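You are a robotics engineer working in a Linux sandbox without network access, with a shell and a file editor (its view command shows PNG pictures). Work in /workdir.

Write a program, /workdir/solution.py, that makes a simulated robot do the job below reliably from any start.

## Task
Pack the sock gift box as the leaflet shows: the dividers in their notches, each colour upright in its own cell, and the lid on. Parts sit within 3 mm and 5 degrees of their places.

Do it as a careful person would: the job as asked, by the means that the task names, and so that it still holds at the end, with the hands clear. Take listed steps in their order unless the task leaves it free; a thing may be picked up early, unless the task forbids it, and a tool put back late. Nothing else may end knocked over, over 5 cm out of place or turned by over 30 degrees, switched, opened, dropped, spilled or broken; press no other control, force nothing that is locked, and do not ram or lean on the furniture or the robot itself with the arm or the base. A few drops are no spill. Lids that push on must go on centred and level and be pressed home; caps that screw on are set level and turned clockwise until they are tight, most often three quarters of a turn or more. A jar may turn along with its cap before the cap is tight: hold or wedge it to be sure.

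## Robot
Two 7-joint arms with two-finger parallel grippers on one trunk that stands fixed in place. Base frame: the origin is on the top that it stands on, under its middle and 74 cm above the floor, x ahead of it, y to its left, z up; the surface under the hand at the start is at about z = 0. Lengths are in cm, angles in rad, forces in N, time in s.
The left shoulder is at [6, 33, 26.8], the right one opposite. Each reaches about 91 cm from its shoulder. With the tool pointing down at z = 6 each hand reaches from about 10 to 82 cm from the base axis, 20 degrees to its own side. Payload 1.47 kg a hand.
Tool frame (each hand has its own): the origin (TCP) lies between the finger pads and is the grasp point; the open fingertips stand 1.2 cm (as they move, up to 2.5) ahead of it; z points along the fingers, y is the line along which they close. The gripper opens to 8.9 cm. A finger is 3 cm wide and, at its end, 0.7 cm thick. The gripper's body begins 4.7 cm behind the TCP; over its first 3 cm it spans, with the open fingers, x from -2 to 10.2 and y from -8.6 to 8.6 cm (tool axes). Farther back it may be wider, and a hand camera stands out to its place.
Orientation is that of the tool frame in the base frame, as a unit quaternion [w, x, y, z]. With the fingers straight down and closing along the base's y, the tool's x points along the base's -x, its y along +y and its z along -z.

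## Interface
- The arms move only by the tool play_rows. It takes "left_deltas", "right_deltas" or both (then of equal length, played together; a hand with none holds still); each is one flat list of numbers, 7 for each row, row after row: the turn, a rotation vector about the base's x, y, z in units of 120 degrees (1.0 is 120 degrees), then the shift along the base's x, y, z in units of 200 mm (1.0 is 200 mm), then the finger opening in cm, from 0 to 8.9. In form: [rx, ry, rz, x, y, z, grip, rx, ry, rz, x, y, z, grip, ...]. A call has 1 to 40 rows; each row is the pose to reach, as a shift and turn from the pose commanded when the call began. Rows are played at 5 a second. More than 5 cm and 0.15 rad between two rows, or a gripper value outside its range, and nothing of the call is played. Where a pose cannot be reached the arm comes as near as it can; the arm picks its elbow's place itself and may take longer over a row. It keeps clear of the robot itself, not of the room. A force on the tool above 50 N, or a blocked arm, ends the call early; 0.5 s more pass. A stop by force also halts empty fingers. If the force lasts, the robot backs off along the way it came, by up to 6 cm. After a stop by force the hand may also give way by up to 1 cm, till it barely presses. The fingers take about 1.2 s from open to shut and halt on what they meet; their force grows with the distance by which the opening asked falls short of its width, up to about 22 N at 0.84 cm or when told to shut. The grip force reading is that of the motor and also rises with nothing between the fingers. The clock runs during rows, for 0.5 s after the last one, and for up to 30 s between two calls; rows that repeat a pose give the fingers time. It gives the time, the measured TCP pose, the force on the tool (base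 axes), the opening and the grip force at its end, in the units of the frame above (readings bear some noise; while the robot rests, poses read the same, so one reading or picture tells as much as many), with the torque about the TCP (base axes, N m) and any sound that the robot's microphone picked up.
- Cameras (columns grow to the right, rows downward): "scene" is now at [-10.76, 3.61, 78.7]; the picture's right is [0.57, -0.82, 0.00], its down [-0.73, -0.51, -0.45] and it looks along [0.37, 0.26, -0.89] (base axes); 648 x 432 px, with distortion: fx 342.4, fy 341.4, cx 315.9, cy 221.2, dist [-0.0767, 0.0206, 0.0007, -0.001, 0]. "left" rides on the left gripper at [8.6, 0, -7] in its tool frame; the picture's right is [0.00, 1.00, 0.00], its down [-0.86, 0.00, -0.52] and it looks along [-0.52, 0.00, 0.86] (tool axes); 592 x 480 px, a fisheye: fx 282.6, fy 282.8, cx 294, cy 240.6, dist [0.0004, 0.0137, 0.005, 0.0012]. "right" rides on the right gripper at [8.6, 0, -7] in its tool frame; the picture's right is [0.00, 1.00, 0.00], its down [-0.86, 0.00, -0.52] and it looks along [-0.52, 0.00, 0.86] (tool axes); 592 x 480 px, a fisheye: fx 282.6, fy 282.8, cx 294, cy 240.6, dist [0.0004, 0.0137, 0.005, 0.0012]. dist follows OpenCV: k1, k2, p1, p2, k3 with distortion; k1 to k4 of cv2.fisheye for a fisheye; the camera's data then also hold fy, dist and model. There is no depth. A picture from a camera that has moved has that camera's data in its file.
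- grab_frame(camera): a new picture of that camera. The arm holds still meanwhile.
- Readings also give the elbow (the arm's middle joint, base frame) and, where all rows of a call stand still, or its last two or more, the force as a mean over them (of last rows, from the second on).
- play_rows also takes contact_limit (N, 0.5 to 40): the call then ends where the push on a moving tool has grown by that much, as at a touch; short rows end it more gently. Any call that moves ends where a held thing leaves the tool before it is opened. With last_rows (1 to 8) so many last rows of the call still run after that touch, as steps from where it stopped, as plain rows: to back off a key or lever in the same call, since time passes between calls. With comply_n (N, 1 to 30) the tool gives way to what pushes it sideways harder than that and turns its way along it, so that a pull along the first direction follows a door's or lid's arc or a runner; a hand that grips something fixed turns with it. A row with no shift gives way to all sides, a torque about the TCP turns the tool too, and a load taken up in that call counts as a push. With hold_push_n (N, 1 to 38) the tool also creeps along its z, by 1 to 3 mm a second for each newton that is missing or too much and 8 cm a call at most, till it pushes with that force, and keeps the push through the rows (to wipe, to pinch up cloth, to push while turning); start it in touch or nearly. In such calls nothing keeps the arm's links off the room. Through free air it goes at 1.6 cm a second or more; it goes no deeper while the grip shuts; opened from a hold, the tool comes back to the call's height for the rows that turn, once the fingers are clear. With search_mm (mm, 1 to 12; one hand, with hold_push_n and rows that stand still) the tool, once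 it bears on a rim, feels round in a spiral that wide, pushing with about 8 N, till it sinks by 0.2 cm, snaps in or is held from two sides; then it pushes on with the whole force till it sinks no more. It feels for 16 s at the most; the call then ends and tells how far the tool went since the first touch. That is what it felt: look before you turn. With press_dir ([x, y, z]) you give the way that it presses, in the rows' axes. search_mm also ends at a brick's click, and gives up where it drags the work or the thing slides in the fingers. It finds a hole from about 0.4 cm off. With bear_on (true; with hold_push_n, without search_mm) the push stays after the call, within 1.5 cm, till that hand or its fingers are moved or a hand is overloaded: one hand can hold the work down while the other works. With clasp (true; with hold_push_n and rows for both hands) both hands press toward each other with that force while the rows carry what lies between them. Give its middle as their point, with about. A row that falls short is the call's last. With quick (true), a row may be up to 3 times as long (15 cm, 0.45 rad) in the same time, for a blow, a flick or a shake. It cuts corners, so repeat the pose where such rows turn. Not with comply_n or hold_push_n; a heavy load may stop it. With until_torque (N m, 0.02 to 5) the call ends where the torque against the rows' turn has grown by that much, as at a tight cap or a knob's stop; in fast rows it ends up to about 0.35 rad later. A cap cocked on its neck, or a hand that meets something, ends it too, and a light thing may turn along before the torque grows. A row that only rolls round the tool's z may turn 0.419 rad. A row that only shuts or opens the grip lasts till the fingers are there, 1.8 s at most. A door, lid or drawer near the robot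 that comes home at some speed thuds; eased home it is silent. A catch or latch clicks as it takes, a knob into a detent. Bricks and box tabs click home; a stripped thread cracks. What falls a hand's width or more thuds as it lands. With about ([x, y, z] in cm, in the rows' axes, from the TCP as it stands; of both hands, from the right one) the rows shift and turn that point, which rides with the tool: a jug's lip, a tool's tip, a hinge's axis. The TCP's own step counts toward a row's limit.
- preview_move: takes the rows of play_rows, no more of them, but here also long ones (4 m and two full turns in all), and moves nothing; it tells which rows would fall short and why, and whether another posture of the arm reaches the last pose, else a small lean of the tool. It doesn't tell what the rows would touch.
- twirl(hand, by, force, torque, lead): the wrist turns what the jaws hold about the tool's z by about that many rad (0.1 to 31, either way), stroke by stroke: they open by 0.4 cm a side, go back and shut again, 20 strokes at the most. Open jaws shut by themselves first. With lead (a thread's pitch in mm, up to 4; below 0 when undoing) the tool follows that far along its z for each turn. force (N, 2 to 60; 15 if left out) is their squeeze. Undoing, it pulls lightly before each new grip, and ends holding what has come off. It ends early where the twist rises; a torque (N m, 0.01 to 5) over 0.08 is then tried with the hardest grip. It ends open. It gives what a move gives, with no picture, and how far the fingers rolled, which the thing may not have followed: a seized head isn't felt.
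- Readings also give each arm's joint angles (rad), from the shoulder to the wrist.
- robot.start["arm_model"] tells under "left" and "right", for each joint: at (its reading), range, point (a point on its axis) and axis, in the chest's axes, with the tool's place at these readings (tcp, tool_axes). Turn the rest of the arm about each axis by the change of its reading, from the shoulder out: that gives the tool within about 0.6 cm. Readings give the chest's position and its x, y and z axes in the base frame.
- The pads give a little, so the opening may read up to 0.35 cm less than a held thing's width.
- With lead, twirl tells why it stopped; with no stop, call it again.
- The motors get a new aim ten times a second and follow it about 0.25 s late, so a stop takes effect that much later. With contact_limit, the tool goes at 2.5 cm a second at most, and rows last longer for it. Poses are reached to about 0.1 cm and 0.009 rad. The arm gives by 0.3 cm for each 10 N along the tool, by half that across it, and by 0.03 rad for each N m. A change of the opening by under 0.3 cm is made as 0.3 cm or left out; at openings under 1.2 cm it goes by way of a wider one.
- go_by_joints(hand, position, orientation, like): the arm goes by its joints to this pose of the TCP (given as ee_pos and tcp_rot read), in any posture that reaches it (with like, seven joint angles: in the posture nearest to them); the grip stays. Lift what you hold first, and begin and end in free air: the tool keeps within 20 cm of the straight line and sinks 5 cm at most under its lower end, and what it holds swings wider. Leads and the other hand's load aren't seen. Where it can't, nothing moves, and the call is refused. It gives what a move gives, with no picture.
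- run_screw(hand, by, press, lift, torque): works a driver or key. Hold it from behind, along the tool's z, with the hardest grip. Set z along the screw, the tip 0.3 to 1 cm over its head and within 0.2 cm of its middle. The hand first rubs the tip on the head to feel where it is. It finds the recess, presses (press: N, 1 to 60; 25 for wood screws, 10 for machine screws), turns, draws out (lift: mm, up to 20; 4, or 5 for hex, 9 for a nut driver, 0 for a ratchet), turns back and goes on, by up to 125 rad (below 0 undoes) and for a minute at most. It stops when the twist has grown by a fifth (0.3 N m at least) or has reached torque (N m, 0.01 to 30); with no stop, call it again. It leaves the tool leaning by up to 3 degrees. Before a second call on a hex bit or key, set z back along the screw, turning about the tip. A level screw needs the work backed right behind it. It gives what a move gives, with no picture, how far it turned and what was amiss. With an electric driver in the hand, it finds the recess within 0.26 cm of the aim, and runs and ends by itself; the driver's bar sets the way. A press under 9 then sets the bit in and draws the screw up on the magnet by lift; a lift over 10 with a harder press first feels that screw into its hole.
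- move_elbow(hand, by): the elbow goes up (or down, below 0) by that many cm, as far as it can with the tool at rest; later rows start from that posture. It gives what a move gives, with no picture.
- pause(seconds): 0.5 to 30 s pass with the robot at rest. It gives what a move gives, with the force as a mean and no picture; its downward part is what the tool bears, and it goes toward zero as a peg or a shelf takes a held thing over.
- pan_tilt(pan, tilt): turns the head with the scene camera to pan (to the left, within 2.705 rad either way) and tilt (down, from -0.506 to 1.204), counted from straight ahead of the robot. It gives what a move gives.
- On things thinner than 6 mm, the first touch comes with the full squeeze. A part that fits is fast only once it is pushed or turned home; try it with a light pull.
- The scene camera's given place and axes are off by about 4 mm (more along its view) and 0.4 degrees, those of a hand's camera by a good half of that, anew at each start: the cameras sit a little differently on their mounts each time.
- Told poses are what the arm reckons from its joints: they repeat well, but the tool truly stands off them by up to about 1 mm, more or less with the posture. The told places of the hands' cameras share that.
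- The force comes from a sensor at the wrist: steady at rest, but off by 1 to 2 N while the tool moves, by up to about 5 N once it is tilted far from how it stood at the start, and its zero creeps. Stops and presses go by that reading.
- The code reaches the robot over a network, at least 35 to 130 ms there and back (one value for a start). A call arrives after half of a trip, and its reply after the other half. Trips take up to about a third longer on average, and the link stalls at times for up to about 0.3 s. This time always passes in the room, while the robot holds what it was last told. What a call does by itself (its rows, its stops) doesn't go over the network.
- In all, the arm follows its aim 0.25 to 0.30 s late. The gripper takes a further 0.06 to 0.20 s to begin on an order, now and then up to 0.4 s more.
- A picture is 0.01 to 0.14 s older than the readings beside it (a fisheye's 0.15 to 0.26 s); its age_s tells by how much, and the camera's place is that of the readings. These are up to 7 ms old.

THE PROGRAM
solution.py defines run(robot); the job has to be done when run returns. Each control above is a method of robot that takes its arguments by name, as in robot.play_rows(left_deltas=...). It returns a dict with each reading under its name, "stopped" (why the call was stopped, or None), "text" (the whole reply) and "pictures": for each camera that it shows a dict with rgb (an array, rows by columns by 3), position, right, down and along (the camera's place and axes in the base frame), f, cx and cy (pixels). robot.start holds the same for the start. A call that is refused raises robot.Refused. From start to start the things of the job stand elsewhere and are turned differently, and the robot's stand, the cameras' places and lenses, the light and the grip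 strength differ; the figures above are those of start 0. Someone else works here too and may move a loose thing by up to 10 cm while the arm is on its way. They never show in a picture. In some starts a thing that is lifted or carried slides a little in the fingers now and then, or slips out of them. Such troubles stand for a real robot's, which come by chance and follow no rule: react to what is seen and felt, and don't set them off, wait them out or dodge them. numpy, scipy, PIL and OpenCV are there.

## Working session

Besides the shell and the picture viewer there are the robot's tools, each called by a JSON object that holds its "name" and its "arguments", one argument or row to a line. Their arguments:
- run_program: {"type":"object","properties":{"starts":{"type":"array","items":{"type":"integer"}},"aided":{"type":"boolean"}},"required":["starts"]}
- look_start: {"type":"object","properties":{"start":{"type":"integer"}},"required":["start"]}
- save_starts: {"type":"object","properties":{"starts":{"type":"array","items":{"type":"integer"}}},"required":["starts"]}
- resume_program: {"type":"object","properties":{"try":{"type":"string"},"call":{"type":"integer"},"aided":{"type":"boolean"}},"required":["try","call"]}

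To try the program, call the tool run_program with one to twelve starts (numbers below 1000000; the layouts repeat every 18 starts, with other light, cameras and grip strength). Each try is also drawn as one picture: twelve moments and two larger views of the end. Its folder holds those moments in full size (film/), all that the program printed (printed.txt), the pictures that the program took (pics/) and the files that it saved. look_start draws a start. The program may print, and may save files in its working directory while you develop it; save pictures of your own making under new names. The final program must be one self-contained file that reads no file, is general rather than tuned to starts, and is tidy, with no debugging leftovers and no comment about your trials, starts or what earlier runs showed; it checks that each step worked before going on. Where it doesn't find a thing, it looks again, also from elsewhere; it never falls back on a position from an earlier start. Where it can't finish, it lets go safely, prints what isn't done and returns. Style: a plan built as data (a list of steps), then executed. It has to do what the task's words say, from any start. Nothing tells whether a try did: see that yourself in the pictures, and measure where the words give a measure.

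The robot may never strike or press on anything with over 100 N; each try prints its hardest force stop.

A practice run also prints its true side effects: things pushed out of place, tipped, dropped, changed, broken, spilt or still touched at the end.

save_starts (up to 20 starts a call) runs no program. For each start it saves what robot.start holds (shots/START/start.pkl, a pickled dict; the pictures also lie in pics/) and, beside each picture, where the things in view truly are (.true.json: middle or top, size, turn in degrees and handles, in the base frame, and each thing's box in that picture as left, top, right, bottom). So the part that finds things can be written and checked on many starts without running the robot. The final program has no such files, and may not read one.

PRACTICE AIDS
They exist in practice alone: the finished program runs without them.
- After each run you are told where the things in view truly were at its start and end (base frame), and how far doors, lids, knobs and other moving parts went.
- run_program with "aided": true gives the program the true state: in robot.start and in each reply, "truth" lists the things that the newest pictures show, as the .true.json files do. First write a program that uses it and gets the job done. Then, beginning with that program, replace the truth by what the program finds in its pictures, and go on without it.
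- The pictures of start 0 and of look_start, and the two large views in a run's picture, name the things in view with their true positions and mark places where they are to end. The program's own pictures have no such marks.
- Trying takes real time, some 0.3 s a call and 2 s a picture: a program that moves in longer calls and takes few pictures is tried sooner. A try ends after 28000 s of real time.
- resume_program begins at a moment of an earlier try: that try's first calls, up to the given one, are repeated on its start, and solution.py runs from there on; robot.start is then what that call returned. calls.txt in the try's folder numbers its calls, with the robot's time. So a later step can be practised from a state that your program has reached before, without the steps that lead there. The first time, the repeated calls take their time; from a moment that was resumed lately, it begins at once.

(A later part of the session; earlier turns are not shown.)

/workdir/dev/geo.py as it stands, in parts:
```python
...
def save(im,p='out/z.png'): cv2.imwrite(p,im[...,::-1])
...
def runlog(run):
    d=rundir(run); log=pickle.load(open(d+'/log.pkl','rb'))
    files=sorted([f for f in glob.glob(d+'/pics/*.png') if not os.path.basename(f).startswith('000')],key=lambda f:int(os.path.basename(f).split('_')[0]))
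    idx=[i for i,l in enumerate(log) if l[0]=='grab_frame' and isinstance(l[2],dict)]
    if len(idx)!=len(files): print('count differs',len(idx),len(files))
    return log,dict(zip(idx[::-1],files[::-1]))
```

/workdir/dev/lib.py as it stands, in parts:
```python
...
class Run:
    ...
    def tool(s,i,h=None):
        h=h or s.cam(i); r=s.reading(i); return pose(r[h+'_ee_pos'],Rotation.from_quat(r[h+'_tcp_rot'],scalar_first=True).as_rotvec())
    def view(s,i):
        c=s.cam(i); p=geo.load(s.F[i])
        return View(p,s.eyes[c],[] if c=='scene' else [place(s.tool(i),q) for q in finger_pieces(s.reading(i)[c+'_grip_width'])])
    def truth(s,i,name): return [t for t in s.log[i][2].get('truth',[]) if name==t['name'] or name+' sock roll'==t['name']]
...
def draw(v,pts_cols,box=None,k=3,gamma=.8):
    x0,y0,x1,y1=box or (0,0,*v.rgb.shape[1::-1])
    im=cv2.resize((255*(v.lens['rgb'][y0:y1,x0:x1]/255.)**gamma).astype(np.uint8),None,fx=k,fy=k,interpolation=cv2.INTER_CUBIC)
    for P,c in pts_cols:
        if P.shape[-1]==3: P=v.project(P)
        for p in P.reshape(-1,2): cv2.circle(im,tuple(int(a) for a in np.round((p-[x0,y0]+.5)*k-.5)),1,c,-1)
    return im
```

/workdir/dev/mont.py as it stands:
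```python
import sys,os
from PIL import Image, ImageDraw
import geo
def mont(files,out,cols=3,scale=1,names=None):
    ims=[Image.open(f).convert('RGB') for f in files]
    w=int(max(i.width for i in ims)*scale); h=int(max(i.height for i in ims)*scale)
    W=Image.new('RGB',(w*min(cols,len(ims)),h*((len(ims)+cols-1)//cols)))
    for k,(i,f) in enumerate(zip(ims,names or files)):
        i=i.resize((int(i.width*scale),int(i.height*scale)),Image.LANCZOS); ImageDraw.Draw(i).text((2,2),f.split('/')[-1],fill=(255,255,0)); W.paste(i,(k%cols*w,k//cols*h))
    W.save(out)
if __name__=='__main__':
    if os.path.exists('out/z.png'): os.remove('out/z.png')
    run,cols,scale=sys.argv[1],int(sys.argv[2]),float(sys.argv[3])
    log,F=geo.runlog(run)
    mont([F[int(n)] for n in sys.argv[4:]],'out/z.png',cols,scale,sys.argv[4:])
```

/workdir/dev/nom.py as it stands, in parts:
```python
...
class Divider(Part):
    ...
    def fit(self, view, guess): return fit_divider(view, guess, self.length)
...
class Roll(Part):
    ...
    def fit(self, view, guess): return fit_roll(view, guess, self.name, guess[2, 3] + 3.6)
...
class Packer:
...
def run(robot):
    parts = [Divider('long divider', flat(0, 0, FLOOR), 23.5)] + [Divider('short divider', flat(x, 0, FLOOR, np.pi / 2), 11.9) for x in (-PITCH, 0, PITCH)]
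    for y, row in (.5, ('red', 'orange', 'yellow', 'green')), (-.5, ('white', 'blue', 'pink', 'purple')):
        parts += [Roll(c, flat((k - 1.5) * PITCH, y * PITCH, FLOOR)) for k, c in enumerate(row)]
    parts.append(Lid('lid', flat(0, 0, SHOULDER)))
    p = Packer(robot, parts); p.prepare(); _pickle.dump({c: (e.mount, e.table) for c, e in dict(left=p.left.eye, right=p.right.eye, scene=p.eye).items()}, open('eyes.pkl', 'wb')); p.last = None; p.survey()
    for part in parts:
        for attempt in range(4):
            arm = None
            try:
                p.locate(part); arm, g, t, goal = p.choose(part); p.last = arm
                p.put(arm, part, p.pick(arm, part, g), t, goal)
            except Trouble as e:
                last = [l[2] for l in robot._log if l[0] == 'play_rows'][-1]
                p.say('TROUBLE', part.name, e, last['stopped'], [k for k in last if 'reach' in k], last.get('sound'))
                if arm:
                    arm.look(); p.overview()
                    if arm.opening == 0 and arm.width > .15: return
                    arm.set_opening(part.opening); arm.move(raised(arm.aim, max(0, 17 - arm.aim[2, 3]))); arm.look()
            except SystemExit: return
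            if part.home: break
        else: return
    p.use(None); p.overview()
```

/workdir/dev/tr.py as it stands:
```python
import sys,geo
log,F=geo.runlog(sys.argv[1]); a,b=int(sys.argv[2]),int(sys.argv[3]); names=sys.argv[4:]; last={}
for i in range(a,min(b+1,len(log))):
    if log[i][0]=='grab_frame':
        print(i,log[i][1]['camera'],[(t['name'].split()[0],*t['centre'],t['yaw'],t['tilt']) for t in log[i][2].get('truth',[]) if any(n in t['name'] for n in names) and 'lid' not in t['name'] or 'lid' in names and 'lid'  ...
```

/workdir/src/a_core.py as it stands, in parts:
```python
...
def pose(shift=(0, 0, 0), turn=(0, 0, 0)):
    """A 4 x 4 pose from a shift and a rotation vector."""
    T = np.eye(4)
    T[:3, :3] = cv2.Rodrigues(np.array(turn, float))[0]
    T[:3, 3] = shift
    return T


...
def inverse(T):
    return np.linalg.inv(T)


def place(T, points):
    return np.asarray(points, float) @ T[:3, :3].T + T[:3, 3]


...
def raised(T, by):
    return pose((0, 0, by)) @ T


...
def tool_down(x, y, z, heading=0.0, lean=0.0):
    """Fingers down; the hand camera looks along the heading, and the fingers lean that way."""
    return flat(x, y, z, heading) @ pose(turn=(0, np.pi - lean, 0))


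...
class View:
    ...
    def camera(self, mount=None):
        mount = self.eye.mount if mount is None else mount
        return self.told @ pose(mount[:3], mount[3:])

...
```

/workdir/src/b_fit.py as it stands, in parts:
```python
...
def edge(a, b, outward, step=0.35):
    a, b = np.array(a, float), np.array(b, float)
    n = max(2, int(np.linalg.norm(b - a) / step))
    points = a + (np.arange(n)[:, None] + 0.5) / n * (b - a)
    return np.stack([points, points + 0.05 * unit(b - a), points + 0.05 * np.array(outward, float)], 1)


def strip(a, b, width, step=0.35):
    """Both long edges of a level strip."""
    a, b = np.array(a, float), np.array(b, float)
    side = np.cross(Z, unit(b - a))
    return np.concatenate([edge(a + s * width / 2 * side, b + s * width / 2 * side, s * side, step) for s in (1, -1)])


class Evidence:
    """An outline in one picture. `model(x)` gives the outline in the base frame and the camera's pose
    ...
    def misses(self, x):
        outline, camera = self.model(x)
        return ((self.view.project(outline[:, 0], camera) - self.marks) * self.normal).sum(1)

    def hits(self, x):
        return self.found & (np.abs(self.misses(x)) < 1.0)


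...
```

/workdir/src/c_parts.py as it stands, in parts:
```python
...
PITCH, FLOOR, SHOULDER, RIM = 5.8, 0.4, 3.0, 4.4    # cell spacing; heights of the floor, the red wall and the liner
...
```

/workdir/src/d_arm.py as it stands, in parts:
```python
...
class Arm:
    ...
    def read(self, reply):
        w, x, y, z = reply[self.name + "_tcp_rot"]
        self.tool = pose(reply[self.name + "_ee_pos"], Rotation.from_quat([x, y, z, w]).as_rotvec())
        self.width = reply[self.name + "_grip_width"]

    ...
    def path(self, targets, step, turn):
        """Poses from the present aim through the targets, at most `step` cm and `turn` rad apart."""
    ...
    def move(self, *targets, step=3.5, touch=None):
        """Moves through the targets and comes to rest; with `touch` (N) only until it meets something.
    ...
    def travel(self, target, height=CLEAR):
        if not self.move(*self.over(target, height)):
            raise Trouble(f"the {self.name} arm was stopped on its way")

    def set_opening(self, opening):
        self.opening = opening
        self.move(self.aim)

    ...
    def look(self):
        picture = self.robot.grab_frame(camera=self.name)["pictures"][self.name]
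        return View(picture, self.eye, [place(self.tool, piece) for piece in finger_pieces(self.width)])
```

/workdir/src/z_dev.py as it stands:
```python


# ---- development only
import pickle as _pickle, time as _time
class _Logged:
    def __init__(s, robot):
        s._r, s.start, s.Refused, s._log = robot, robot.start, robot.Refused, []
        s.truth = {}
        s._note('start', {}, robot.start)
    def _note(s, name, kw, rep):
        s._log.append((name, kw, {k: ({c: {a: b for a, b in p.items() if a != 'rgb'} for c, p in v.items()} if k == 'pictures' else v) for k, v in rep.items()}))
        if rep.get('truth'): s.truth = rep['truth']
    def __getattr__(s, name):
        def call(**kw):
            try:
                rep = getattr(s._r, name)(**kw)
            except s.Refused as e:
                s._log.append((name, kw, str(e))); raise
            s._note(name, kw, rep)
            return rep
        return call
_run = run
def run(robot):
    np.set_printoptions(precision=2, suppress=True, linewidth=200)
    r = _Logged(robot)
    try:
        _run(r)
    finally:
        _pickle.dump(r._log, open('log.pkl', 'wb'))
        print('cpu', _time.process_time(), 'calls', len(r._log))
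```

View /workdir/out/z.png

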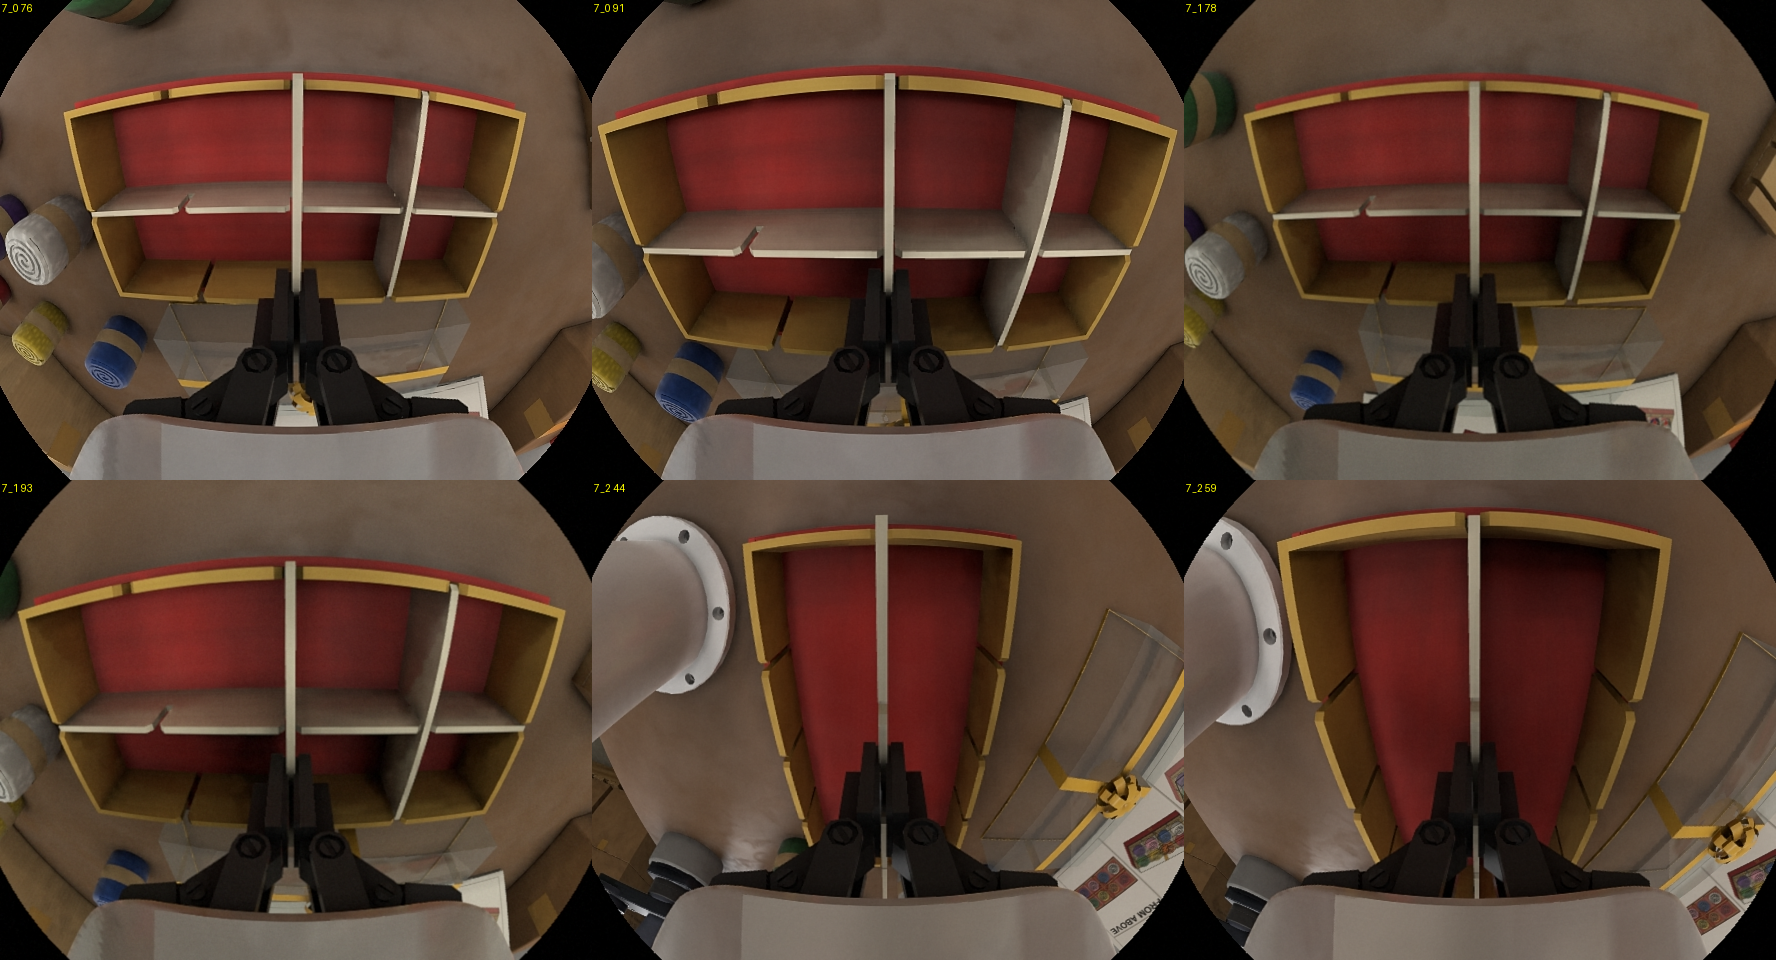

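```bash
cd /workdir && cat > dev/q.py <<'E'
exec(open('dev/lib.py').read())
def outline(length,t):
    h,half=3.8,length/2
    spans=[(c-2.45,c+2.45) for c in np.arange(-half+3.0,half-2,PITCH)] if length>20 else [(-half+.1,half-.1)]
    return np.concatenate([strip([a,0,h],[b,0,h],t,.05) for a,b in spans]+[edge([s*half,-.08,h],[s*half,.08,h],s*X,.01) for s in(1,-1)])
for r,items in [('7_0',[(35,1),(37,1),(40,1),(53,0),(55,0),(58,0),(71,0),(73,0),(76,0),(91,0),(93,0)]),('7_1',[(35,1),(37,1),(40,1),(53,0),(55,0),(58,0),(73,0),(75,0),(78,0),(93,0)]),('7_2',[(39,1),(41,1),(44,1),(59,1),(61,1)])]:
    R=Run(r)
    for i,long in items:
        v=R.view(i); tool=R.tool(i); L=23.5 if long else 11.9
        G=inverse(tool_down(-2 if long else 2.9,0,4.5)) if not long else inverse(tool_down(-2,0,4.5))
        tr=min(R.truth(i,'long divider' if long else 'short divider'),key=lambda t:np.linalg.norm(t['centre']-tool[:3,3]))
        out=[]
        for gam in (1,2.2):
            f=(v.rgb[...,1]/2)**gam*2
            for free_t in (0,1):
                mv=lambda x: tool@pose(x[:3],(0,x[3],x[4]))@G
                O=outline(L,.3)
                def model(x):
                    o=O.copy(); o[:-32,:,1]+=np.sign(O[:-32,:1,1])*x[5]/2
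                    return place(mv(x),o),v.camera()
                e=Evidence(v,f,model,.15); x=fit([e],[.5,.2,.5,.1,.02,1e-4] if not free_t else [.5,.2,1e-3,1e-4,.02,.1],(6,4,2,2))
                out.append(f'dx {x[0]:.2f} dz {x[2]:.2f} p {np.degrees(x[3]):5.1f} n{e.hits(x).sum()} s{e.misses(x)[e.hits(x)].std():.2f}' if not free_t else f't {x[5]:.4f}')
        print(r,i,'true dz %.2f tilt %d |'%(tool[2,3]-2.6-tr['centre'][2],tr['tilt']),' | '.join(out))
E
python3 dev/q.py
```

```text
7_0 35 true dz 0.00 tilt 0 | dx 0.04 dz -0.20 p   0.1 n595 s0.18 | t 0.0082 | dx 0.07 dz 0.35 p   1.3 n657 s0.15 | t -0.0093
7_0 37 true dz 0.00 tilt 0 | dx -0.01 dz -0.23 p   0.9 n218 s0.15 | t 0.0141 | dx 0.04 dz 0.25 p   1.3 n232 s0.19 | t -0.0052
7_0 40 true dz -0.02 tilt 0 | dx 0.00 dz -0.17 p   0.0 n224 s0.11 | t 0.0071 | dx 0.08 dz 0.22 p  -0.5 n236 s0.11 | t -0.0112
7_0 53 true dz 0.01 tilt 0 | dx -0.02 dz -0.02 p   2.4 n412 s0.21 | t 0.0116 | dx 0.04 dz 0.15 p  -0.6 n416 s0.17 | t -0.0076
7_0 55 true dz 0.01 tilt 0 | dx 0.01 dz -0.17 p   0.9 n242 s0.13 | t 0.0110 | dx 0.02 dz 0.23 p   1.0 n254 s0.13 | t -0.0050
7_0 58 true dz 0.00 tilt 0 | dx 0.14 dz -0.13 p   0.4 n248 s0.12 | t 0.0072 | dx 0.16 dz 0.24 p  -0.1 n260 s0.12 | t -0.0098
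7_0 71 true dz -0.01 tilt 0 | dx -0.05 dz -0.01 p   2.4 n406 s0.17 | t 0.0097 | dx -0.01 dz 0.14 p  -0.4 n411 s0.17 | t -0.0074
7_0 73 true dz -0.01 tilt 0 | dx -0.03 dz -0.08 p   1.0 n244 s0.14 | t 0.0074 | dx -0.02 dz 0.24 p   0.7 n254 s0.14 | t -0.0065
7_0 76 true dz 0.34 tilt 4 | dx 0.18 dz -0.01 p  -3.3 n256 s0.14 | t -0.0128 | dx 0.22 dz 0.39 p  -4.2 n268 s0.11 | t -0.0298
7_0 91 true dz 0.35 tilt 4 | dx 0.18 dz 0.01 p  -2.2 n256 s0.13 | t -0.0091 | dx 0.24 dz 0.36 p  -3.9 n268 s0.11 | t -0.0272
7_0 93 true dz 0.38 tilt 4 | dx 0.19 dz -0.02 p  -2.5 n254 s0.14 | t -0.0093 | dx 0.22 dz 0.40 p  -3.0 n268 s0.11 | t -0.0269
7_1 35 true dz 0.04 tilt 0 | dx -0.05 dz -0.48 p  -1.1 n542 s0.19 | t 0.0185 | dx -0.01 dz 0.10 p  -0.5 n602 s0.16 | t -0.0050
7_1 37 true dz 0.03 tilt 0 | dx -0.06 dz -0.32 p   0.0 n211 s0.15 | t 0.0138 | dx -0.02 dz 0.19 p   0.5 n230 s0.14 | t -0.0066
7_1 40 true dz -0.05 tilt 0 | dx -0.07 dz -0.26 p   1.0 n212 s0.18 | t 0.0162 | dx 0.02 dz 0.13 p  -0.4 n230 s0.12 | t -0.0072
7_1 53 true dz -0.02 tilt 0 | dx -0.05 dz -0.04 p   1.7 n464 s0.12 | t 0.0087 | dx -0.02 dz 0.11 p  -1.0 n466 s0.14 | t -0.0093
7_1 55 true dz -0.01 tilt 0 | dx -0.02 dz -0.31 p   0.1 n236 s0.16 | t 0.0145 | dx -0.01 dz 0.10 p  -0.5 n250 s0.15 | t -0.0063
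7_1 58 true dz 0.04 tilt 0 | dx -0.10 dz -0.31 p   1.1 n230 s0.18 | t 0.0194 | dx -0.09 dz 0.23 p   0.4 n246 s0.14 | t -0.0077
7_1 73 true dz 0.01 tilt 0 | dx -0.02 dz -0.15 p   4.0 n467 s0.23 | t 0.0233 | dx -0.00 dz 0.05 p   0.8 n463 s0.16 | t 0.0001
7_1 75 true dz 0.01 tilt 0 | dx -0.00 dz -0.14 p   1.8 n238 s0.15 | t 0.0146 | dx 0.01 dz 0.21 p   0.6 n250 s0.14 | t -0.0064
7_1 78 true dz 0.61 tilt 7 | dx 0.18 dz -0.21 p  -6.2 n252 s0.14 | t -0.0145 | dx 0.16 dz 0.56 p  -5.4 n268 s0.11 | t -0.0353
7_1 93 true dz 0.59 tilt 7 | dx 0.12 dz -0.13 p  -5.5 n250 s0.14 | t -0.0156 | dx 0.14 dz 0.49 p  -6.4 n266 s0.11 | t -0.0372
7_2 39 true dz 0.00 tilt 0 | dx -0.08 dz -0.30 p   0.7 n557 s0.18 | t 0.0144 | dx -0.00 dz 0.23 p   1.0 n614 s0.18 | t -0.0071
7_2 41 true dz -0.01 tilt 0 | dx -0.07 dz -0.23 p   1.0 n220 s0.17 | t 0.0161 | dx -0.00 dz 0.16 p   0.9 n234 s0.11 | t -0.0022
7_2 44 true dz 0.52 tilt 3 | dx -0.14 dz 0.03 p   2.6 n257 s0.11 | t 0.0105 | dx -0.06 dz 0.37 p   1.8 n275 s0.11 | t -0.0067
7_2 59 true dz 0.41 tilt 1 | dx -0.11 dz 0.10 p   2.3 n224 s0.16 | t 0.0080 | dx 0.03 dz 0.40 p   0.0 n240 s0.13 | t -0.0156
7_2 61 true dz 0.38 tilt 1 | dx -0.08 dz 0.05 p   1.1 n257 s0.13 | t 0.0024 | dx 0.01 dz 0.43 p   0.2 n277 s0.12 | t -0.0159
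```

```bash
cd /workdir && cat > dev/q.py <<'E'
exec(open('dev/lib.py').read())
def outline(length,t,ch):
    h,half=3.8,length/2
    stops=[-half]+[c+s*ch for c in (-PITCH,0,PITCH) for s in(-1,1) if length>20]+[half]
    P=[]
    for a,b in zip(stops[::2],stops[1::2]):
        P+=[strip([a+.1,0,h],[b-.1,0,h],t,.05)]
    E=[edge([a,-.08,h],[a,.08,h],s*X,.01) for a,s in zip(stops,itertools.cycle((-1,1)))]
    return np.concatenate(P),np.concatenate(E)
D=[]
for r,items in [('7_0',[(37,1),(40,1),(55,0),(58,0),(73,0),(76,0),(91,0),(93,0)]),('7_1',[(37,1),(40,1),(55,0),(58,0),(75,0),(78,0),(93,0)]),('7_2',[(41,1),(44,1),(59,1),(61,1)]),('6',[(37,1),(40,1)])]:
    R=Run(r)
    if r=='6': R.eyes['left'].mount=np.array([-.068,-.02,.087,-.001,0,0])
    for i,long in items:
        tool=R.tool(i); tr=min(R.truth(i,'long divider' if long else 'short divider'),key=lambda t:np.linalg.norm(t['centre']-tool[:3,3]))
        D.append((r,i,long,R.view(i),tool,tr))
for r,i,long,v,tool,tr in D:
    L=23.5 if long else 11.9; G=inverse(tool_down(-2 if long else 2.9,0,4.5)); out=[]
    raw=cv2.GaussianBlur(v.lens['rgb'].astype(np.float32),(0,0),.6)/v.eye.table.mean()
    for f,ch in ((v.rgb[...,1]/2)**1.75*2,.35),((v.rgb[...,1]/2)**1.75*2,.4),((raw@np.float32([.3,.59,.11])/2)**1.75*2,.35),((v.rgb[...,2]/2)**1.75*2,.35):
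        mv=lambda x: tool@pose(x[:3],(0,x[3],x[4]))@G
        O=np.concatenate(outline(L,.3,ch))
        e=Evidence(v,f,lambda x:(place(mv(x),O),v.camera()),.12); x=fit([e],[.5,.2,.5,.1,.02],(6,4,2,2))
        out.append(f'dx {x[0]:5.2f} dz {x[2]:5.2f} p {np.degrees(x[3]):5.1f}')
    print(r,i,long,'true dz %5.2f tilt %d |'%(tool[2,3]-2.6-tr['centre'][2],tr['tilt']),' | '.join(out))
geo.save(np.hstack([draw(D[k][3],[],(260,20,335,440),3) for k in (0,1,8,9,15,16,3,5)]))
E
python3 dev/q.py
```

```text
7_0 37 1 true dz  0.00 tilt 0 | dx  0.01 dz  0.40 p   3.0 | dx  0.02 dz  0.28 p   2.3 | dx  0.01 dz  0.42 p   3.1 | dx  0.01 dz  0.42 p   3.1
7_0 40 1 true dz -0.02 tilt 0 | dx  0.05 dz -0.05 p  -0.9 | dx  0.05 dz  0.04 p  -0.5 | dx  0.04 dz -0.00 p  -0.4 | dx  0.06 dz -0.07 p  -1.0
7_0 55 0 true dz  0.01 tilt 0 | dx  0.02 dz  0.10 p   0.9 | dx  0.02 dz  0.10 p   0.9 | dx  0.02 dz  0.10 p   0.9 | dx  0.02 dz  0.11 p   1.0
7_0 58 0 true dz  0.00 tilt 0 | dx  0.15 dz  0.14 p   0.3 | dx  0.15 dz  0.14 p   0.3 | dx  0.15 dz  0.10 p   0.3 | dx  0.16 dz  0.13 p   0.2
7_0 73 0 true dz -0.01 tilt 0 | dx -0.02 dz  0.15 p   0.8 | dx -0.02 dz  0.15 p   0.8 | dx -0.02 dz  0.15 p   0.9 | dx -0.02 dz  0.16 p   0.9
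7_0 76 0 true dz  0.34 tilt 4 | dx  0.21 dz  0.26 p  -3.7 | dx  0.21 dz  0.26 p  -3.7 | dx  0.20 dz  0.23 p  -3.4 | dx  0.21 dz  0.26 p  -3.7
7_0 91 0 true dz  0.35 tilt 4 | dx  0.22 dz  0.25 p  -3.1 | dx  0.22 dz  0.25 p  -3.1 | dx  0.21 dz  0.22 p  -3.1 | dx  0.22 dz  0.25 p  -3.1
7_0 93 0 true dz  0.38 tilt 4 | dx  0.22 dz  0.24 p  -3.1 | dx  0.22 dz  0.24 p  -3.1 | dx  0.21 dz  0.20 p  -2.9 | dx  0.21 dz  0.24 p  -3.1
7_1 37 1 true dz  0.03 tilt 0 | dx -0.05 dz  0.41 p   2.6 | dx -0.04 dz  0.27 p   1.7 | dx -0.05 dz  0.42 p   2.7 | dx -0.05 dz  0.41 p   2.6
7_1 40 1 true dz -0.05 tilt 0 | dx  0.00 dz -0.21 p  -1.2 | dx  0.06 dz -0.27 p  -2.7 | dx -0.02 dz -0.15 p  -0.4 | dx  0.01 dz -0.23 p  -1.4
7_1 55 0 true dz -0.01 tilt 0 | dx -0.02 dz -0.03 p  -0.1 | dx -0.02 dz -0.03 p  -0.1 | dx -0.02 dz -0.03 p  -0.1 | dx -0.02 dz -0.03 p  -0.2
7_1 58 0 true dz  0.04 tilt 0 | dx  0.06 dz  0.01 p   0.5 | dx  0.06 dz  0.01 p   0.5 | dx -0.10 dz -0.03 p   0.6 | dx -0.09 dz -0.01 p   0.2
7_1 75 0 true dz  0.01 tilt 0 | dx  0.00 dz  0.10 p   1.3 | dx  0.00 dz  0.10 p   1.3 | dx  0.00 dz  0.11 p   1.3 | dx  0.00 dz  0.10 p   1.2
7_1 78 0 true dz  0.61 tilt 7 | dx  0.17 dz  0.23 p  -6.0 | dx  0.17 dz  0.23 p  -6.0 | dx  0.17 dz  0.18 p  -5.9 | dx  0.17 dz  0.23 p  -6.0
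7_1 93 0 true dz  0.59 tilt 7 | dx  0.15 dz  0.21 p  -6.4 | dx  0.15 dz  0.21 p  -6.4 | dx  0.14 dz  0.19 p  -6.3 | dx  0.15 dz  0.21 p  -6.4
7_2 41 1 true dz -0.01 tilt 0 | dx -0.02 dz -0.02 p   0.6 | dx  0.01 dz  0.01 p   0.1 | dx -0.02 dz -0.02 p   0.6 | dx -0.02 dz -0.02 p   0.6
7_2 44 1 true dz  0.52 tilt 3 | dx -0.09 dz  0.46 p   3.1 | dx -0.09 dz  0.33 p   2.6 | dx -0.10 dz  0.50 p   3.7 | dx -0.09 dz  0.29 p   2.4
7_2 59 1 true dz  0.41 tilt 1 | dx -0.02 dz  0.25 p   0.6 | dx -0.01 dz  0.43 p   1.3 | dx -0.02 dz  0.28 p   0.9 | dx -0.02 dz  0.26 p   0.6
7_2 61 1 true dz  0.38 tilt 1 | dx -0.01 dz  0.44 p   0.8 | dx -0.01 dz  0.34 p   0.5 | dx -0.01 dz  0.47 p   1.1 | dx -0.01 dz  0.44 p   0.8
6 37 1 true dz  0.01 tilt 0 | dx -0.05 dz  0.08 p   0.7 | dx -0.06 dz -0.00 p   0.6 | dx -0.05 dz  0.09 p   0.8 | dx -0.05 dz  0.07 p   0.7
6 40 1 true dz  0.01 tilt 0 | dx -0.06 dz  0.22 p   0.6 | dx -0.05 dz  0.10 p   0.0 | dx -0.06 dz  0.25 p   0.9 | dx -0.06 dz  0.23 p   0.7
```

View /workdir/out/z.png

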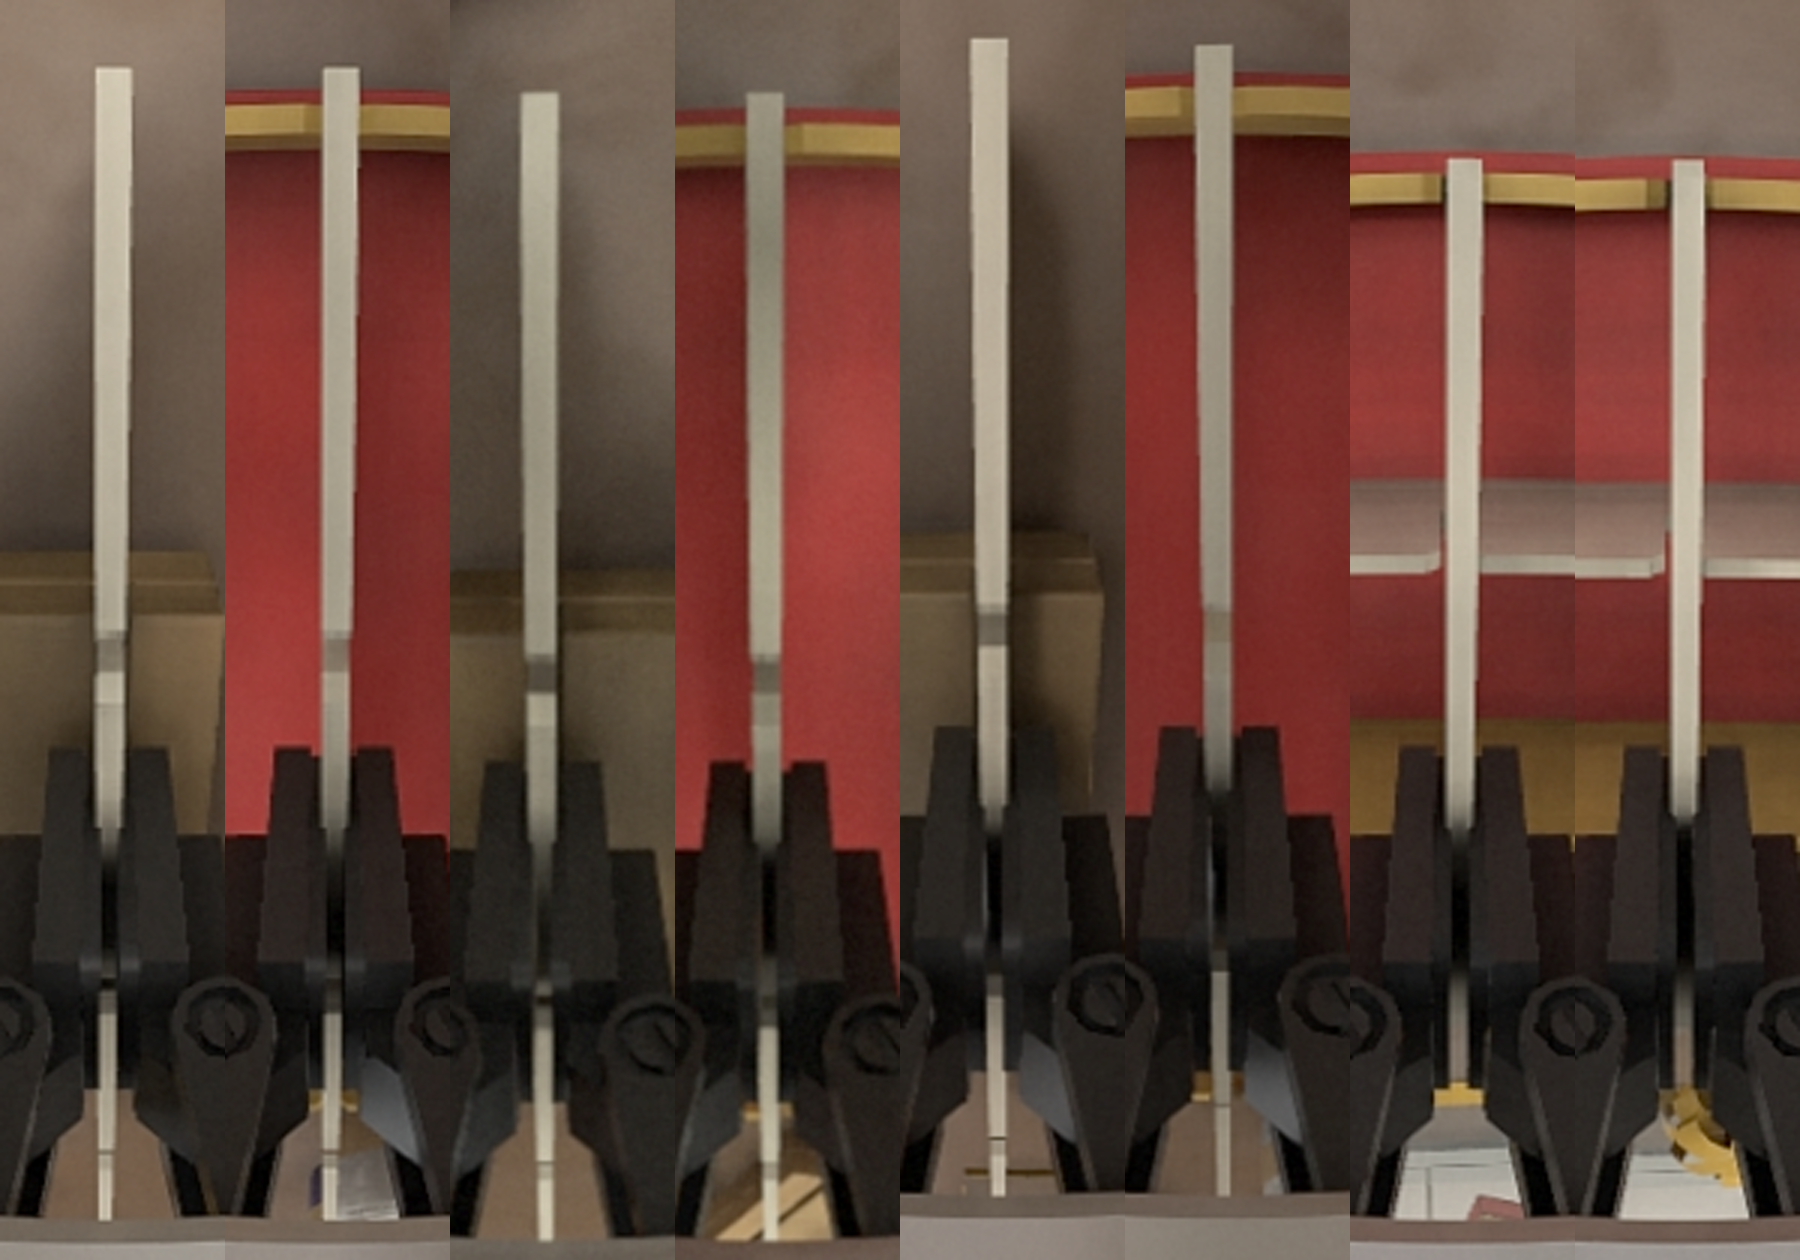

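```bash
cd /workdir && python3 - <<'E'
p='src/z_dev.py'; s=open(p).read()
s=s.replace("        s._note('start', {}, robot.start)\n","""        if 'arm_model' not in s.start:
            s.start = dict(robot.pause(seconds=0.5), arm_model={h: dict(point=[[6, y, -26.8]]) for h, y in (('left', 33), ('right', -33))})
        s._note('start', {}, s.start)
""")
open(p,'w').write(s)
E
cat > dev/exp2.py <<'E'
def run(robot):
    p=Packer(robot,[]); L,R=p.arms; L.opening=0; L.look()
    b=[t for t in robot.truth if t['name']=='sock box'][0]['centre']; R.opening=0
    for dx,dy,z,h in (5,-22,18,180),(5,-22,13,160),(10,-19,15,190),(6,-22,23,180):
        R.travel(tool_down(b[0]+dx,b[1]+dy,z,np.radians(h))); R.look()
    R.travel(tool_down(b[0]+5,b[1]-22,18,np.pi))
    for n in (0,.15,-.15,.3,-.3):
        L.move(raised(L.aim,.3)); L.move(pose(n*L.aim[:3,0])@L.aim); L.move(raised(L.aim,4.3-L.aim[2,3]),step=.18,touch=4); print(L.tool[:3,3])
        if L.tool[2,3]<6.8: break
    L.look(); R.look(); L.set_opening(1.5); L.look(); R.look(); L.move(raised(L.aim,6)); L.look()
    print(robot.truth)
E
cat src/a_core.py src/b_fit.py src/c_parts.py src/d_arm.py dev/nom.py dev/exp2.py src/z_dev.py > solution.py
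```

```text
(no output)
```

{"name": "resume_program", "arguments": {
  "try": "007_start1",
  "call": 78,
  "aided": true
}}

```text
start 1: the program ran to its end; ended at 183 s after 32 calls; force stops 0; side effects: none; picture: runs/008_start1/film.png
truly, at the start (base frame, cm): sock box middle [26.8, 31.5, 2.2], turned -91.0 degrees; long divider middle [27.1, 57.1, 3.1], turned -115.0 degrees; short divider middle [17.9, 61.4, 3.1], turned -115.0 degrees; short divider middle [21.0, 60.0, 3.1], turned -115.0 degrees; short divider middle [24.1, 58.6, 3.1], turned -115.0 degrees; red sock roll middle [33.0, -8.9, 3.1], turned -94.0 degrees; orange sock roll middle [20.0, -5.8, 3.1], turned -44.0 degrees; yellow sock roll middle [38.2, -0.3, 3.1], turned -9.0 degrees; green sock roll middle [18.9, 12.7, 3.1], turned 27.0 degrees; white sock roll middle [30.0, 11.9, 3.1], turned 106.0 degrees; blue sock roll middle [46.9, 13.5, 3.1], turned 145.0 degrees; pink sock roll middle [10.8, 3.6, 3.1], turned -171.0 degrees; purple sock roll middle [28.7, 3.5, 3.1], turned -104.0 degrees; sock box lid middle [43.3, 34.2, 3.2], turned -97.0 degrees; taped stock carton middle [58.0, -21.0, 6.5], turned -88.0 degrees; slotted block middle [22.5, 59.3, 1.2], turned -115.0 degrees
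truly, at the end (base frame, cm): sock box middle [26.9, 31.4, 2.2], turned -91.0 degrees; long divider middle [26.9, 31.4, 2.3], turned -91.0 degrees; short divider middle [17.9, 61.5, 3.1], turned -115.0 degrees; short divider middle [27.0, 31.4, 4.2], turned 179.0 degrees; short divider middle [27.0, 37.2, 2.3], turned 178.0 degrees; red sock roll middle [33.0, -8.9, 3.1], turned -94.0 degrees; orange sock roll middle [20.0, -5.8, 3.1], turned -44.0 degrees; yellow sock roll middle [38.2, -0.3, 3.1], turned -9.0 degrees; green sock roll middle [18.9, 12.7, 3.1], turned 27.0 degrees; white sock roll middle [30.0, 11.9, 3.1], turned 106.0 degrees; blue sock roll middle [46.9, 13.5, 3.1], turned 145.0 degrees; pink sock roll middle [10.8, 3.6, 3.1], turned -171.0 degrees; purple sock roll middle [28.7, 3.5, 3.1], turned -104.0 degrees; sock box lid middle [43.3, 34.2, 3.2], turned -97.0 degrees; slotted block middle [22.5, 59.3, 1.2], turned -115.0 degrees; leaflet middle [62.4, 37.7, 13.3], turned -90.0 degrees
[29.76 31.4   7.38]
[29.61 31.37  7.38]
[29.72 31.4   7.38]
[29.47 31.38  7.31]
[29.7  31.35  7.38]
[{'name': 'sock box', 'centre': [26.9, 31.4, 2.2], 'size': [24.5, 12.9, 4.4], 'yaw': -91.0, 'tilt': 0, 'foot_top_z': [0.0, 4.4]}, {'name': 'long divider', 'centre': [26.9, 31.4, 2.3], 'size': [23.5, 0.3, 3.8], 'yaw': -91.0, 'tilt': 0, 'foot_top_z': [0.4, 4.2]}, {'name': 'short divider', 'centre': [17.9, 61.5, 3.1], 'size': [11.9, 0.3, 3.8], 'yaw': -115.0, 'tilt': 0, 'foot_top_z': [1.2, 5.0]}, {'name': 'short divider', 'centre': [27.0, 31.4, 4.2], 'size': [11.9, 0.3, 3.8], 'yaw': 179.0, 'tilt': 7, 'foot_top_z': [1.6, 6.8]}, {'name': 'short divider', 'centre': [27.0, 37.2, 2.3], 'size': [11.9, 0.3, 3.8], 'yaw': 178.0, 'tilt': 0, 'foot_top_z': [0.4, 4.2]}, {'name':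 'red sock roll', 'centre': [33.0, -8.9, 3.1], 'size': [4.8, 4.8, 6.2], 'yaw': -94.0, 'tilt': 0, 'foot_top_z': [0.0, 6.2]}, {'name': 'orange sock roll', 'centre': [20.0, -5.8, 3.1], 'size': [4.8, 4.8, 6.2], 'yaw': -44.0, 'tilt': 0, 'foot_top_z': [0.0, 6.2]}, {'name': 'yellow sock roll', 'centre': [38.2, -0.3, 3.1], 'size': [4.8, 4.8, 6.2], 'yaw': -9.0, 'tilt': 0, 'foot_top_z': [0.0, 6.2]}, {'name': 'green sock roll', 'centre': [18.9, 12.7, 3.1], 'size': [4.8, 4.8, 6.2], 'yaw': 27.0, 'tilt': 0, 'foot_top_z': [0.0, 6.2]}, {'name': 'white sock roll', 'centre': [30.0, 11.9, 3.1], 'size': [4.8, 4.8, 6.2], 'yaw': 106.0, 'tilt': 0, 'foot_top_z': [0.0, 6.2]}, {'name': 'blue sock roll', 'centre': [46.9, 13.5, 3.1], 'size': [4.8, 4.8, 6.2], 'yaw': 145.0, 'tilt': 0, 'foot_top_z': [0.0, 6.2]}, {'name': 'pink sock roll', 'centre': [10.8, 3.6, 3.1], 'size': [4.8, 4.8, 6.2], 'yaw': -171.0, 'tilt': 0, 'foot_top_z': [0.0, 6.2]}, {'name': 'purple sock roll', 'centre': [28.7, 3.5, 3.1], 'size': [4.8, 4.8, 6.2], 'yaw': -104.0, 'tilt': 0, 'foot_top_z': [0.0, 6.2]}, {'name': 'sock box lid', 'centre': [43.3, 34.2, 3.2], 'size': [24.4, 12.8, 6.4], 'yaw': -97.0, 'tilt': 0, 'foot_top_z': [0.0, 6.4]}, {'name': 'slotted block', 'centre': [22.5, 59.3, 1.2], 'size': [10.0, 13.4, 2.3], 'yaw': -115.0, 'tilt': 0, 'foot_top_z': [0.0, 2.3]}, {'name': 'leaflet', 'centre': [62.4, 37.7, 13.3], 'size': [42.0, 19.3, 26.5], 'yaw': -90.0, 'tilt': 0, 'foot_top_z': [0.0, 26.5]}]
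cpu 0.941096072 calls 33
```

{"name": "resume_program", "arguments": {
  "try": "007_start2",
  "call": 44,
  "aided": true
}}

```text
start 2: the program ran to its end; ended at 115 s after 20 calls; force stops 0; side effects: none; picture: runs/009_start2/film.png
truly, at the start (base frame, cm): sock box middle [22.9, 26.6, 2.2], turned -79.0 degrees; long divider middle [37.7, 56.5, 3.1], turned -90.0 degrees; short divider middle [27.5, 56.5, 3.1], turned -90.0 degrees; short divider middle [30.9, 56.5, 3.1], turned -90.0 degrees; short divider middle [34.3, 56.5, 3.1], turned -90.0 degrees; red sock roll middle [39.7, -10.8, 3.1], turned -104.0 degrees; orange sock roll middle [25.5, -13.0, 3.1], turned -80.0 degrees; yellow sock roll middle [40.3, -2.3, 3.1], turned 14.0 degrees; green sock roll middle [16.9, 8.9, 3.1], turned 74.0 degrees; white sock roll middle [30.4, 7.5, 3.1], turned 98.0 degrees; blue sock roll middle [38.8, 6.5, 3.1], turned 161.0 degrees; pink sock roll middle [11.8, -1.2, 3.1], turned -153.0 degrees; purple sock roll middle [23.6, -4.4, 3.1], turned -151.0 degrees; sock box lid middle [42.3, 26.2, 3.2], turned -93.0 degrees; leaflet middle [62.4, 25.0, 13.3], turned -90.0 degrees; slotted block middle [32.6, 56.5, 1.2], turned -90.0 degrees
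truly, at the end (base frame, cm): sock box middle [22.9, 26.6, 2.2], turned -79.0 degrees; long divider middle [22.9, 26.7, 2.3], turned -79.0 degrees; short divider middle [27.5, 56.5, 3.1], turned -90.0 degrees; short divider middle [30.9, 56.5, 3.1], turned -90.0 degrees; short divider middle [34.3, 56.5, 3.1], turned -90.0 degrees; red sock roll middle [39.7, -10.8, 3.1], turned -104.0 degrees; orange sock roll middle [25.5, -13.0, 3.1], turned -80.0 degrees; yellow sock roll middle [40.3, -2.3, 3.1], turned 14.0 degrees; green sock roll middle [16.9, 8.9, 3.1], turned 74.0 degrees; white sock roll middle [30.4, 7.5, 3.1], turned 98.0 degrees; blue sock roll middle [38.8, 6.5, 3.1], turned 161.0 degrees; pink sock roll middle [11.8, -1.2, 3.1], turned -153.0 degrees; purple sock roll middle [23.6, -4.4, 3.1], turned -151.0 degrees; sock box lid middle [42.3, 26.2, 3.2], turned -93.0 degrees; slotted block middle [32.6, 56.5, 1.2], turned -90.0 degrees; leaflet middle [62.4, 25.0, 13.3], turned -90.0 degrees
[22.58 28.57  5.95]
[{'name': 'sock box', 'centre': [22.9, 26.6, 2.2], 'size': [24.5, 12.9, 4.4], 'yaw': -79.0, 'tilt': 0, 'foot_top_z': [0.0, 4.4]}, {'name': 'long divider', 'centre': [22.9, 26.7, 2.3], 'size': [23.5, 0.3, 3.8], 'yaw': -79.0, 'tilt': 0, 'foot_top_z': [0.4, 4.2]}, {'name': 'short divider', 'centre': [27.5, 56.5, 3.1], 'size': [11.9, 0.3, 3.8], 'yaw': -90.0, 'tilt': 0, 'foot_top_z': [1.2, 5.0]}, {'name': 'short divider', 'centre': [30.9, 56.5, 3.1], 'size': [11.9, 0.3, 3.8], 'yaw': -90.0, 'tilt': 0, 'foot_top_z': [1.2, 5.0]}, {'name': 'short divider', 'centre': [34.3, 56.5, 3.1], 'size': [11.9, 0.3, 3.8], 'yaw': -90.0, 'tilt': 0, 'foot_top_z': [1.2, 5.0]}, {'name': 'red sock roll', 'centre': [39.7, -10.8, 3.1], 'size': [4.8, 4.8, 6.2], 'yaw': -104.0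, 'tilt': 0, 'foot_top_z': [0.0, 6.2]}, {'name': 'orange sock roll', 'centre': [25.5, -13.0, 3.1], 'size': [4.8, 4.8, 6.2], 'yaw': -80.0, 'tilt': 0, 'foot_top_z': [0.0, 6.2]}, {'name': 'yellow sock roll', 'centre': [40.3, -2.3, 3.1], 'size': [4.8, 4.8, 6.2], 'yaw': 14.0, 'tilt': 0, 'foot_top_z': [0.0, 6.2]}, {'name': 'green sock roll', 'centre': [16.9, 8.9, 3.1], 'size': [4.8, 4.8, 6.2], 'yaw': 74.0, 'tilt': 0, 'foot_top_z': [0.0, 6.2]}, {'name': 'white sock roll', 'centre': [30.4, 7.5, 3.1], 'size': [4.8, 4.8, 6.2], 'yaw': 98.0, 'tilt': 0, 'foot_top_z': [0.0, 6.2]}, {'name': 'blue sock roll', 'centre': [38.8, 6.5, 3.1], 'size': [4.8, 4.8, 6.2], 'yaw': 161.0, 'tilt': 0, 'foot_top_z': [0.0, 6.2]}, {'name': 'pink sock roll', 'centre': [11.8, -1.2, 3.1], 'size': [4.8, 4.8, 6.2], 'yaw': -153.0, 'tilt': 0, 'foot_top_z': [0.0, 6.2]}, {'name': 'purple sock roll', 'centre': [23.6, -4.4, 3.1], 'size': [4.8, 4.8, 6.2], 'yaw': -151.0, 'tilt': 0, 'foot_top_z': [0.0, 6.2]}, {'name': 'sock box lid', 'centre': [42.3, 26.2, 3.2], 'size': [24.4, 12.8, 6.4], 'yaw': -93.0, 'tilt': 0, 'foot_top_z': [0.0, 6.4]}, {'name': 'slotted block', 'centre': [32.6, 56.5, 1.2], 'size': [10.0, 13.4, 2.3], 'yaw': -90.0, 'tilt': 0, 'foot_top_z': [0.0, 2.3]}, {'name': 'leaflet', 'centre': [62.4, 25.0, 13.3], 'size': [42.0, 19.3, 26.5], 'yaw': -90.0, 'tilt': 0, 'foot_top_z': [0.0, 26.5]}]
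cpu 0.94711842 calls 21
```

```bash
cd /workdir && python3 - <<'E'
import sys; sys.path.insert(0,'dev'); import geo
from mont import mont
L=[]
for r in (8,9):
    log,F=geo.runlog(r); L+=[(r,i) for i in sorted(F) if log[i][1]['camera']=='right'][:4]
log,F=geo.runlog(8); L.append((8,sorted(F)[-2]))
mont([geo.runlog(r)[1][i] for r,i in L],'out/z.png',3,1,[f'{r} {i}' for r,i in L])
E
python3 dev/tr.py 9 10 99 long
```

```text
count differs 10 11
count differs 10 11
count differs 10 11
count differs 10 11
count differs 10 11
count differs 10 11
count differs 10 11
count differs 10 11
count differs 10 11
count differs 10 11
count differs 10 11
count differs 10 11
count differs 10 11
14 left [('long', 22.9, 26.6, 2.9, -79.0, 3)]
15 right [('long', 22.9, 26.6, 2.9, -79.0, 3)]
17 left [('long', 22.9, 26.7, 2.3, -79.0, 0)]
18 right [('long', 22.9, 26.7, 2.3, -79.0, 0)]
20 left [('long', 22.9, 26.7, 2.3, -79.0, 0)]
```

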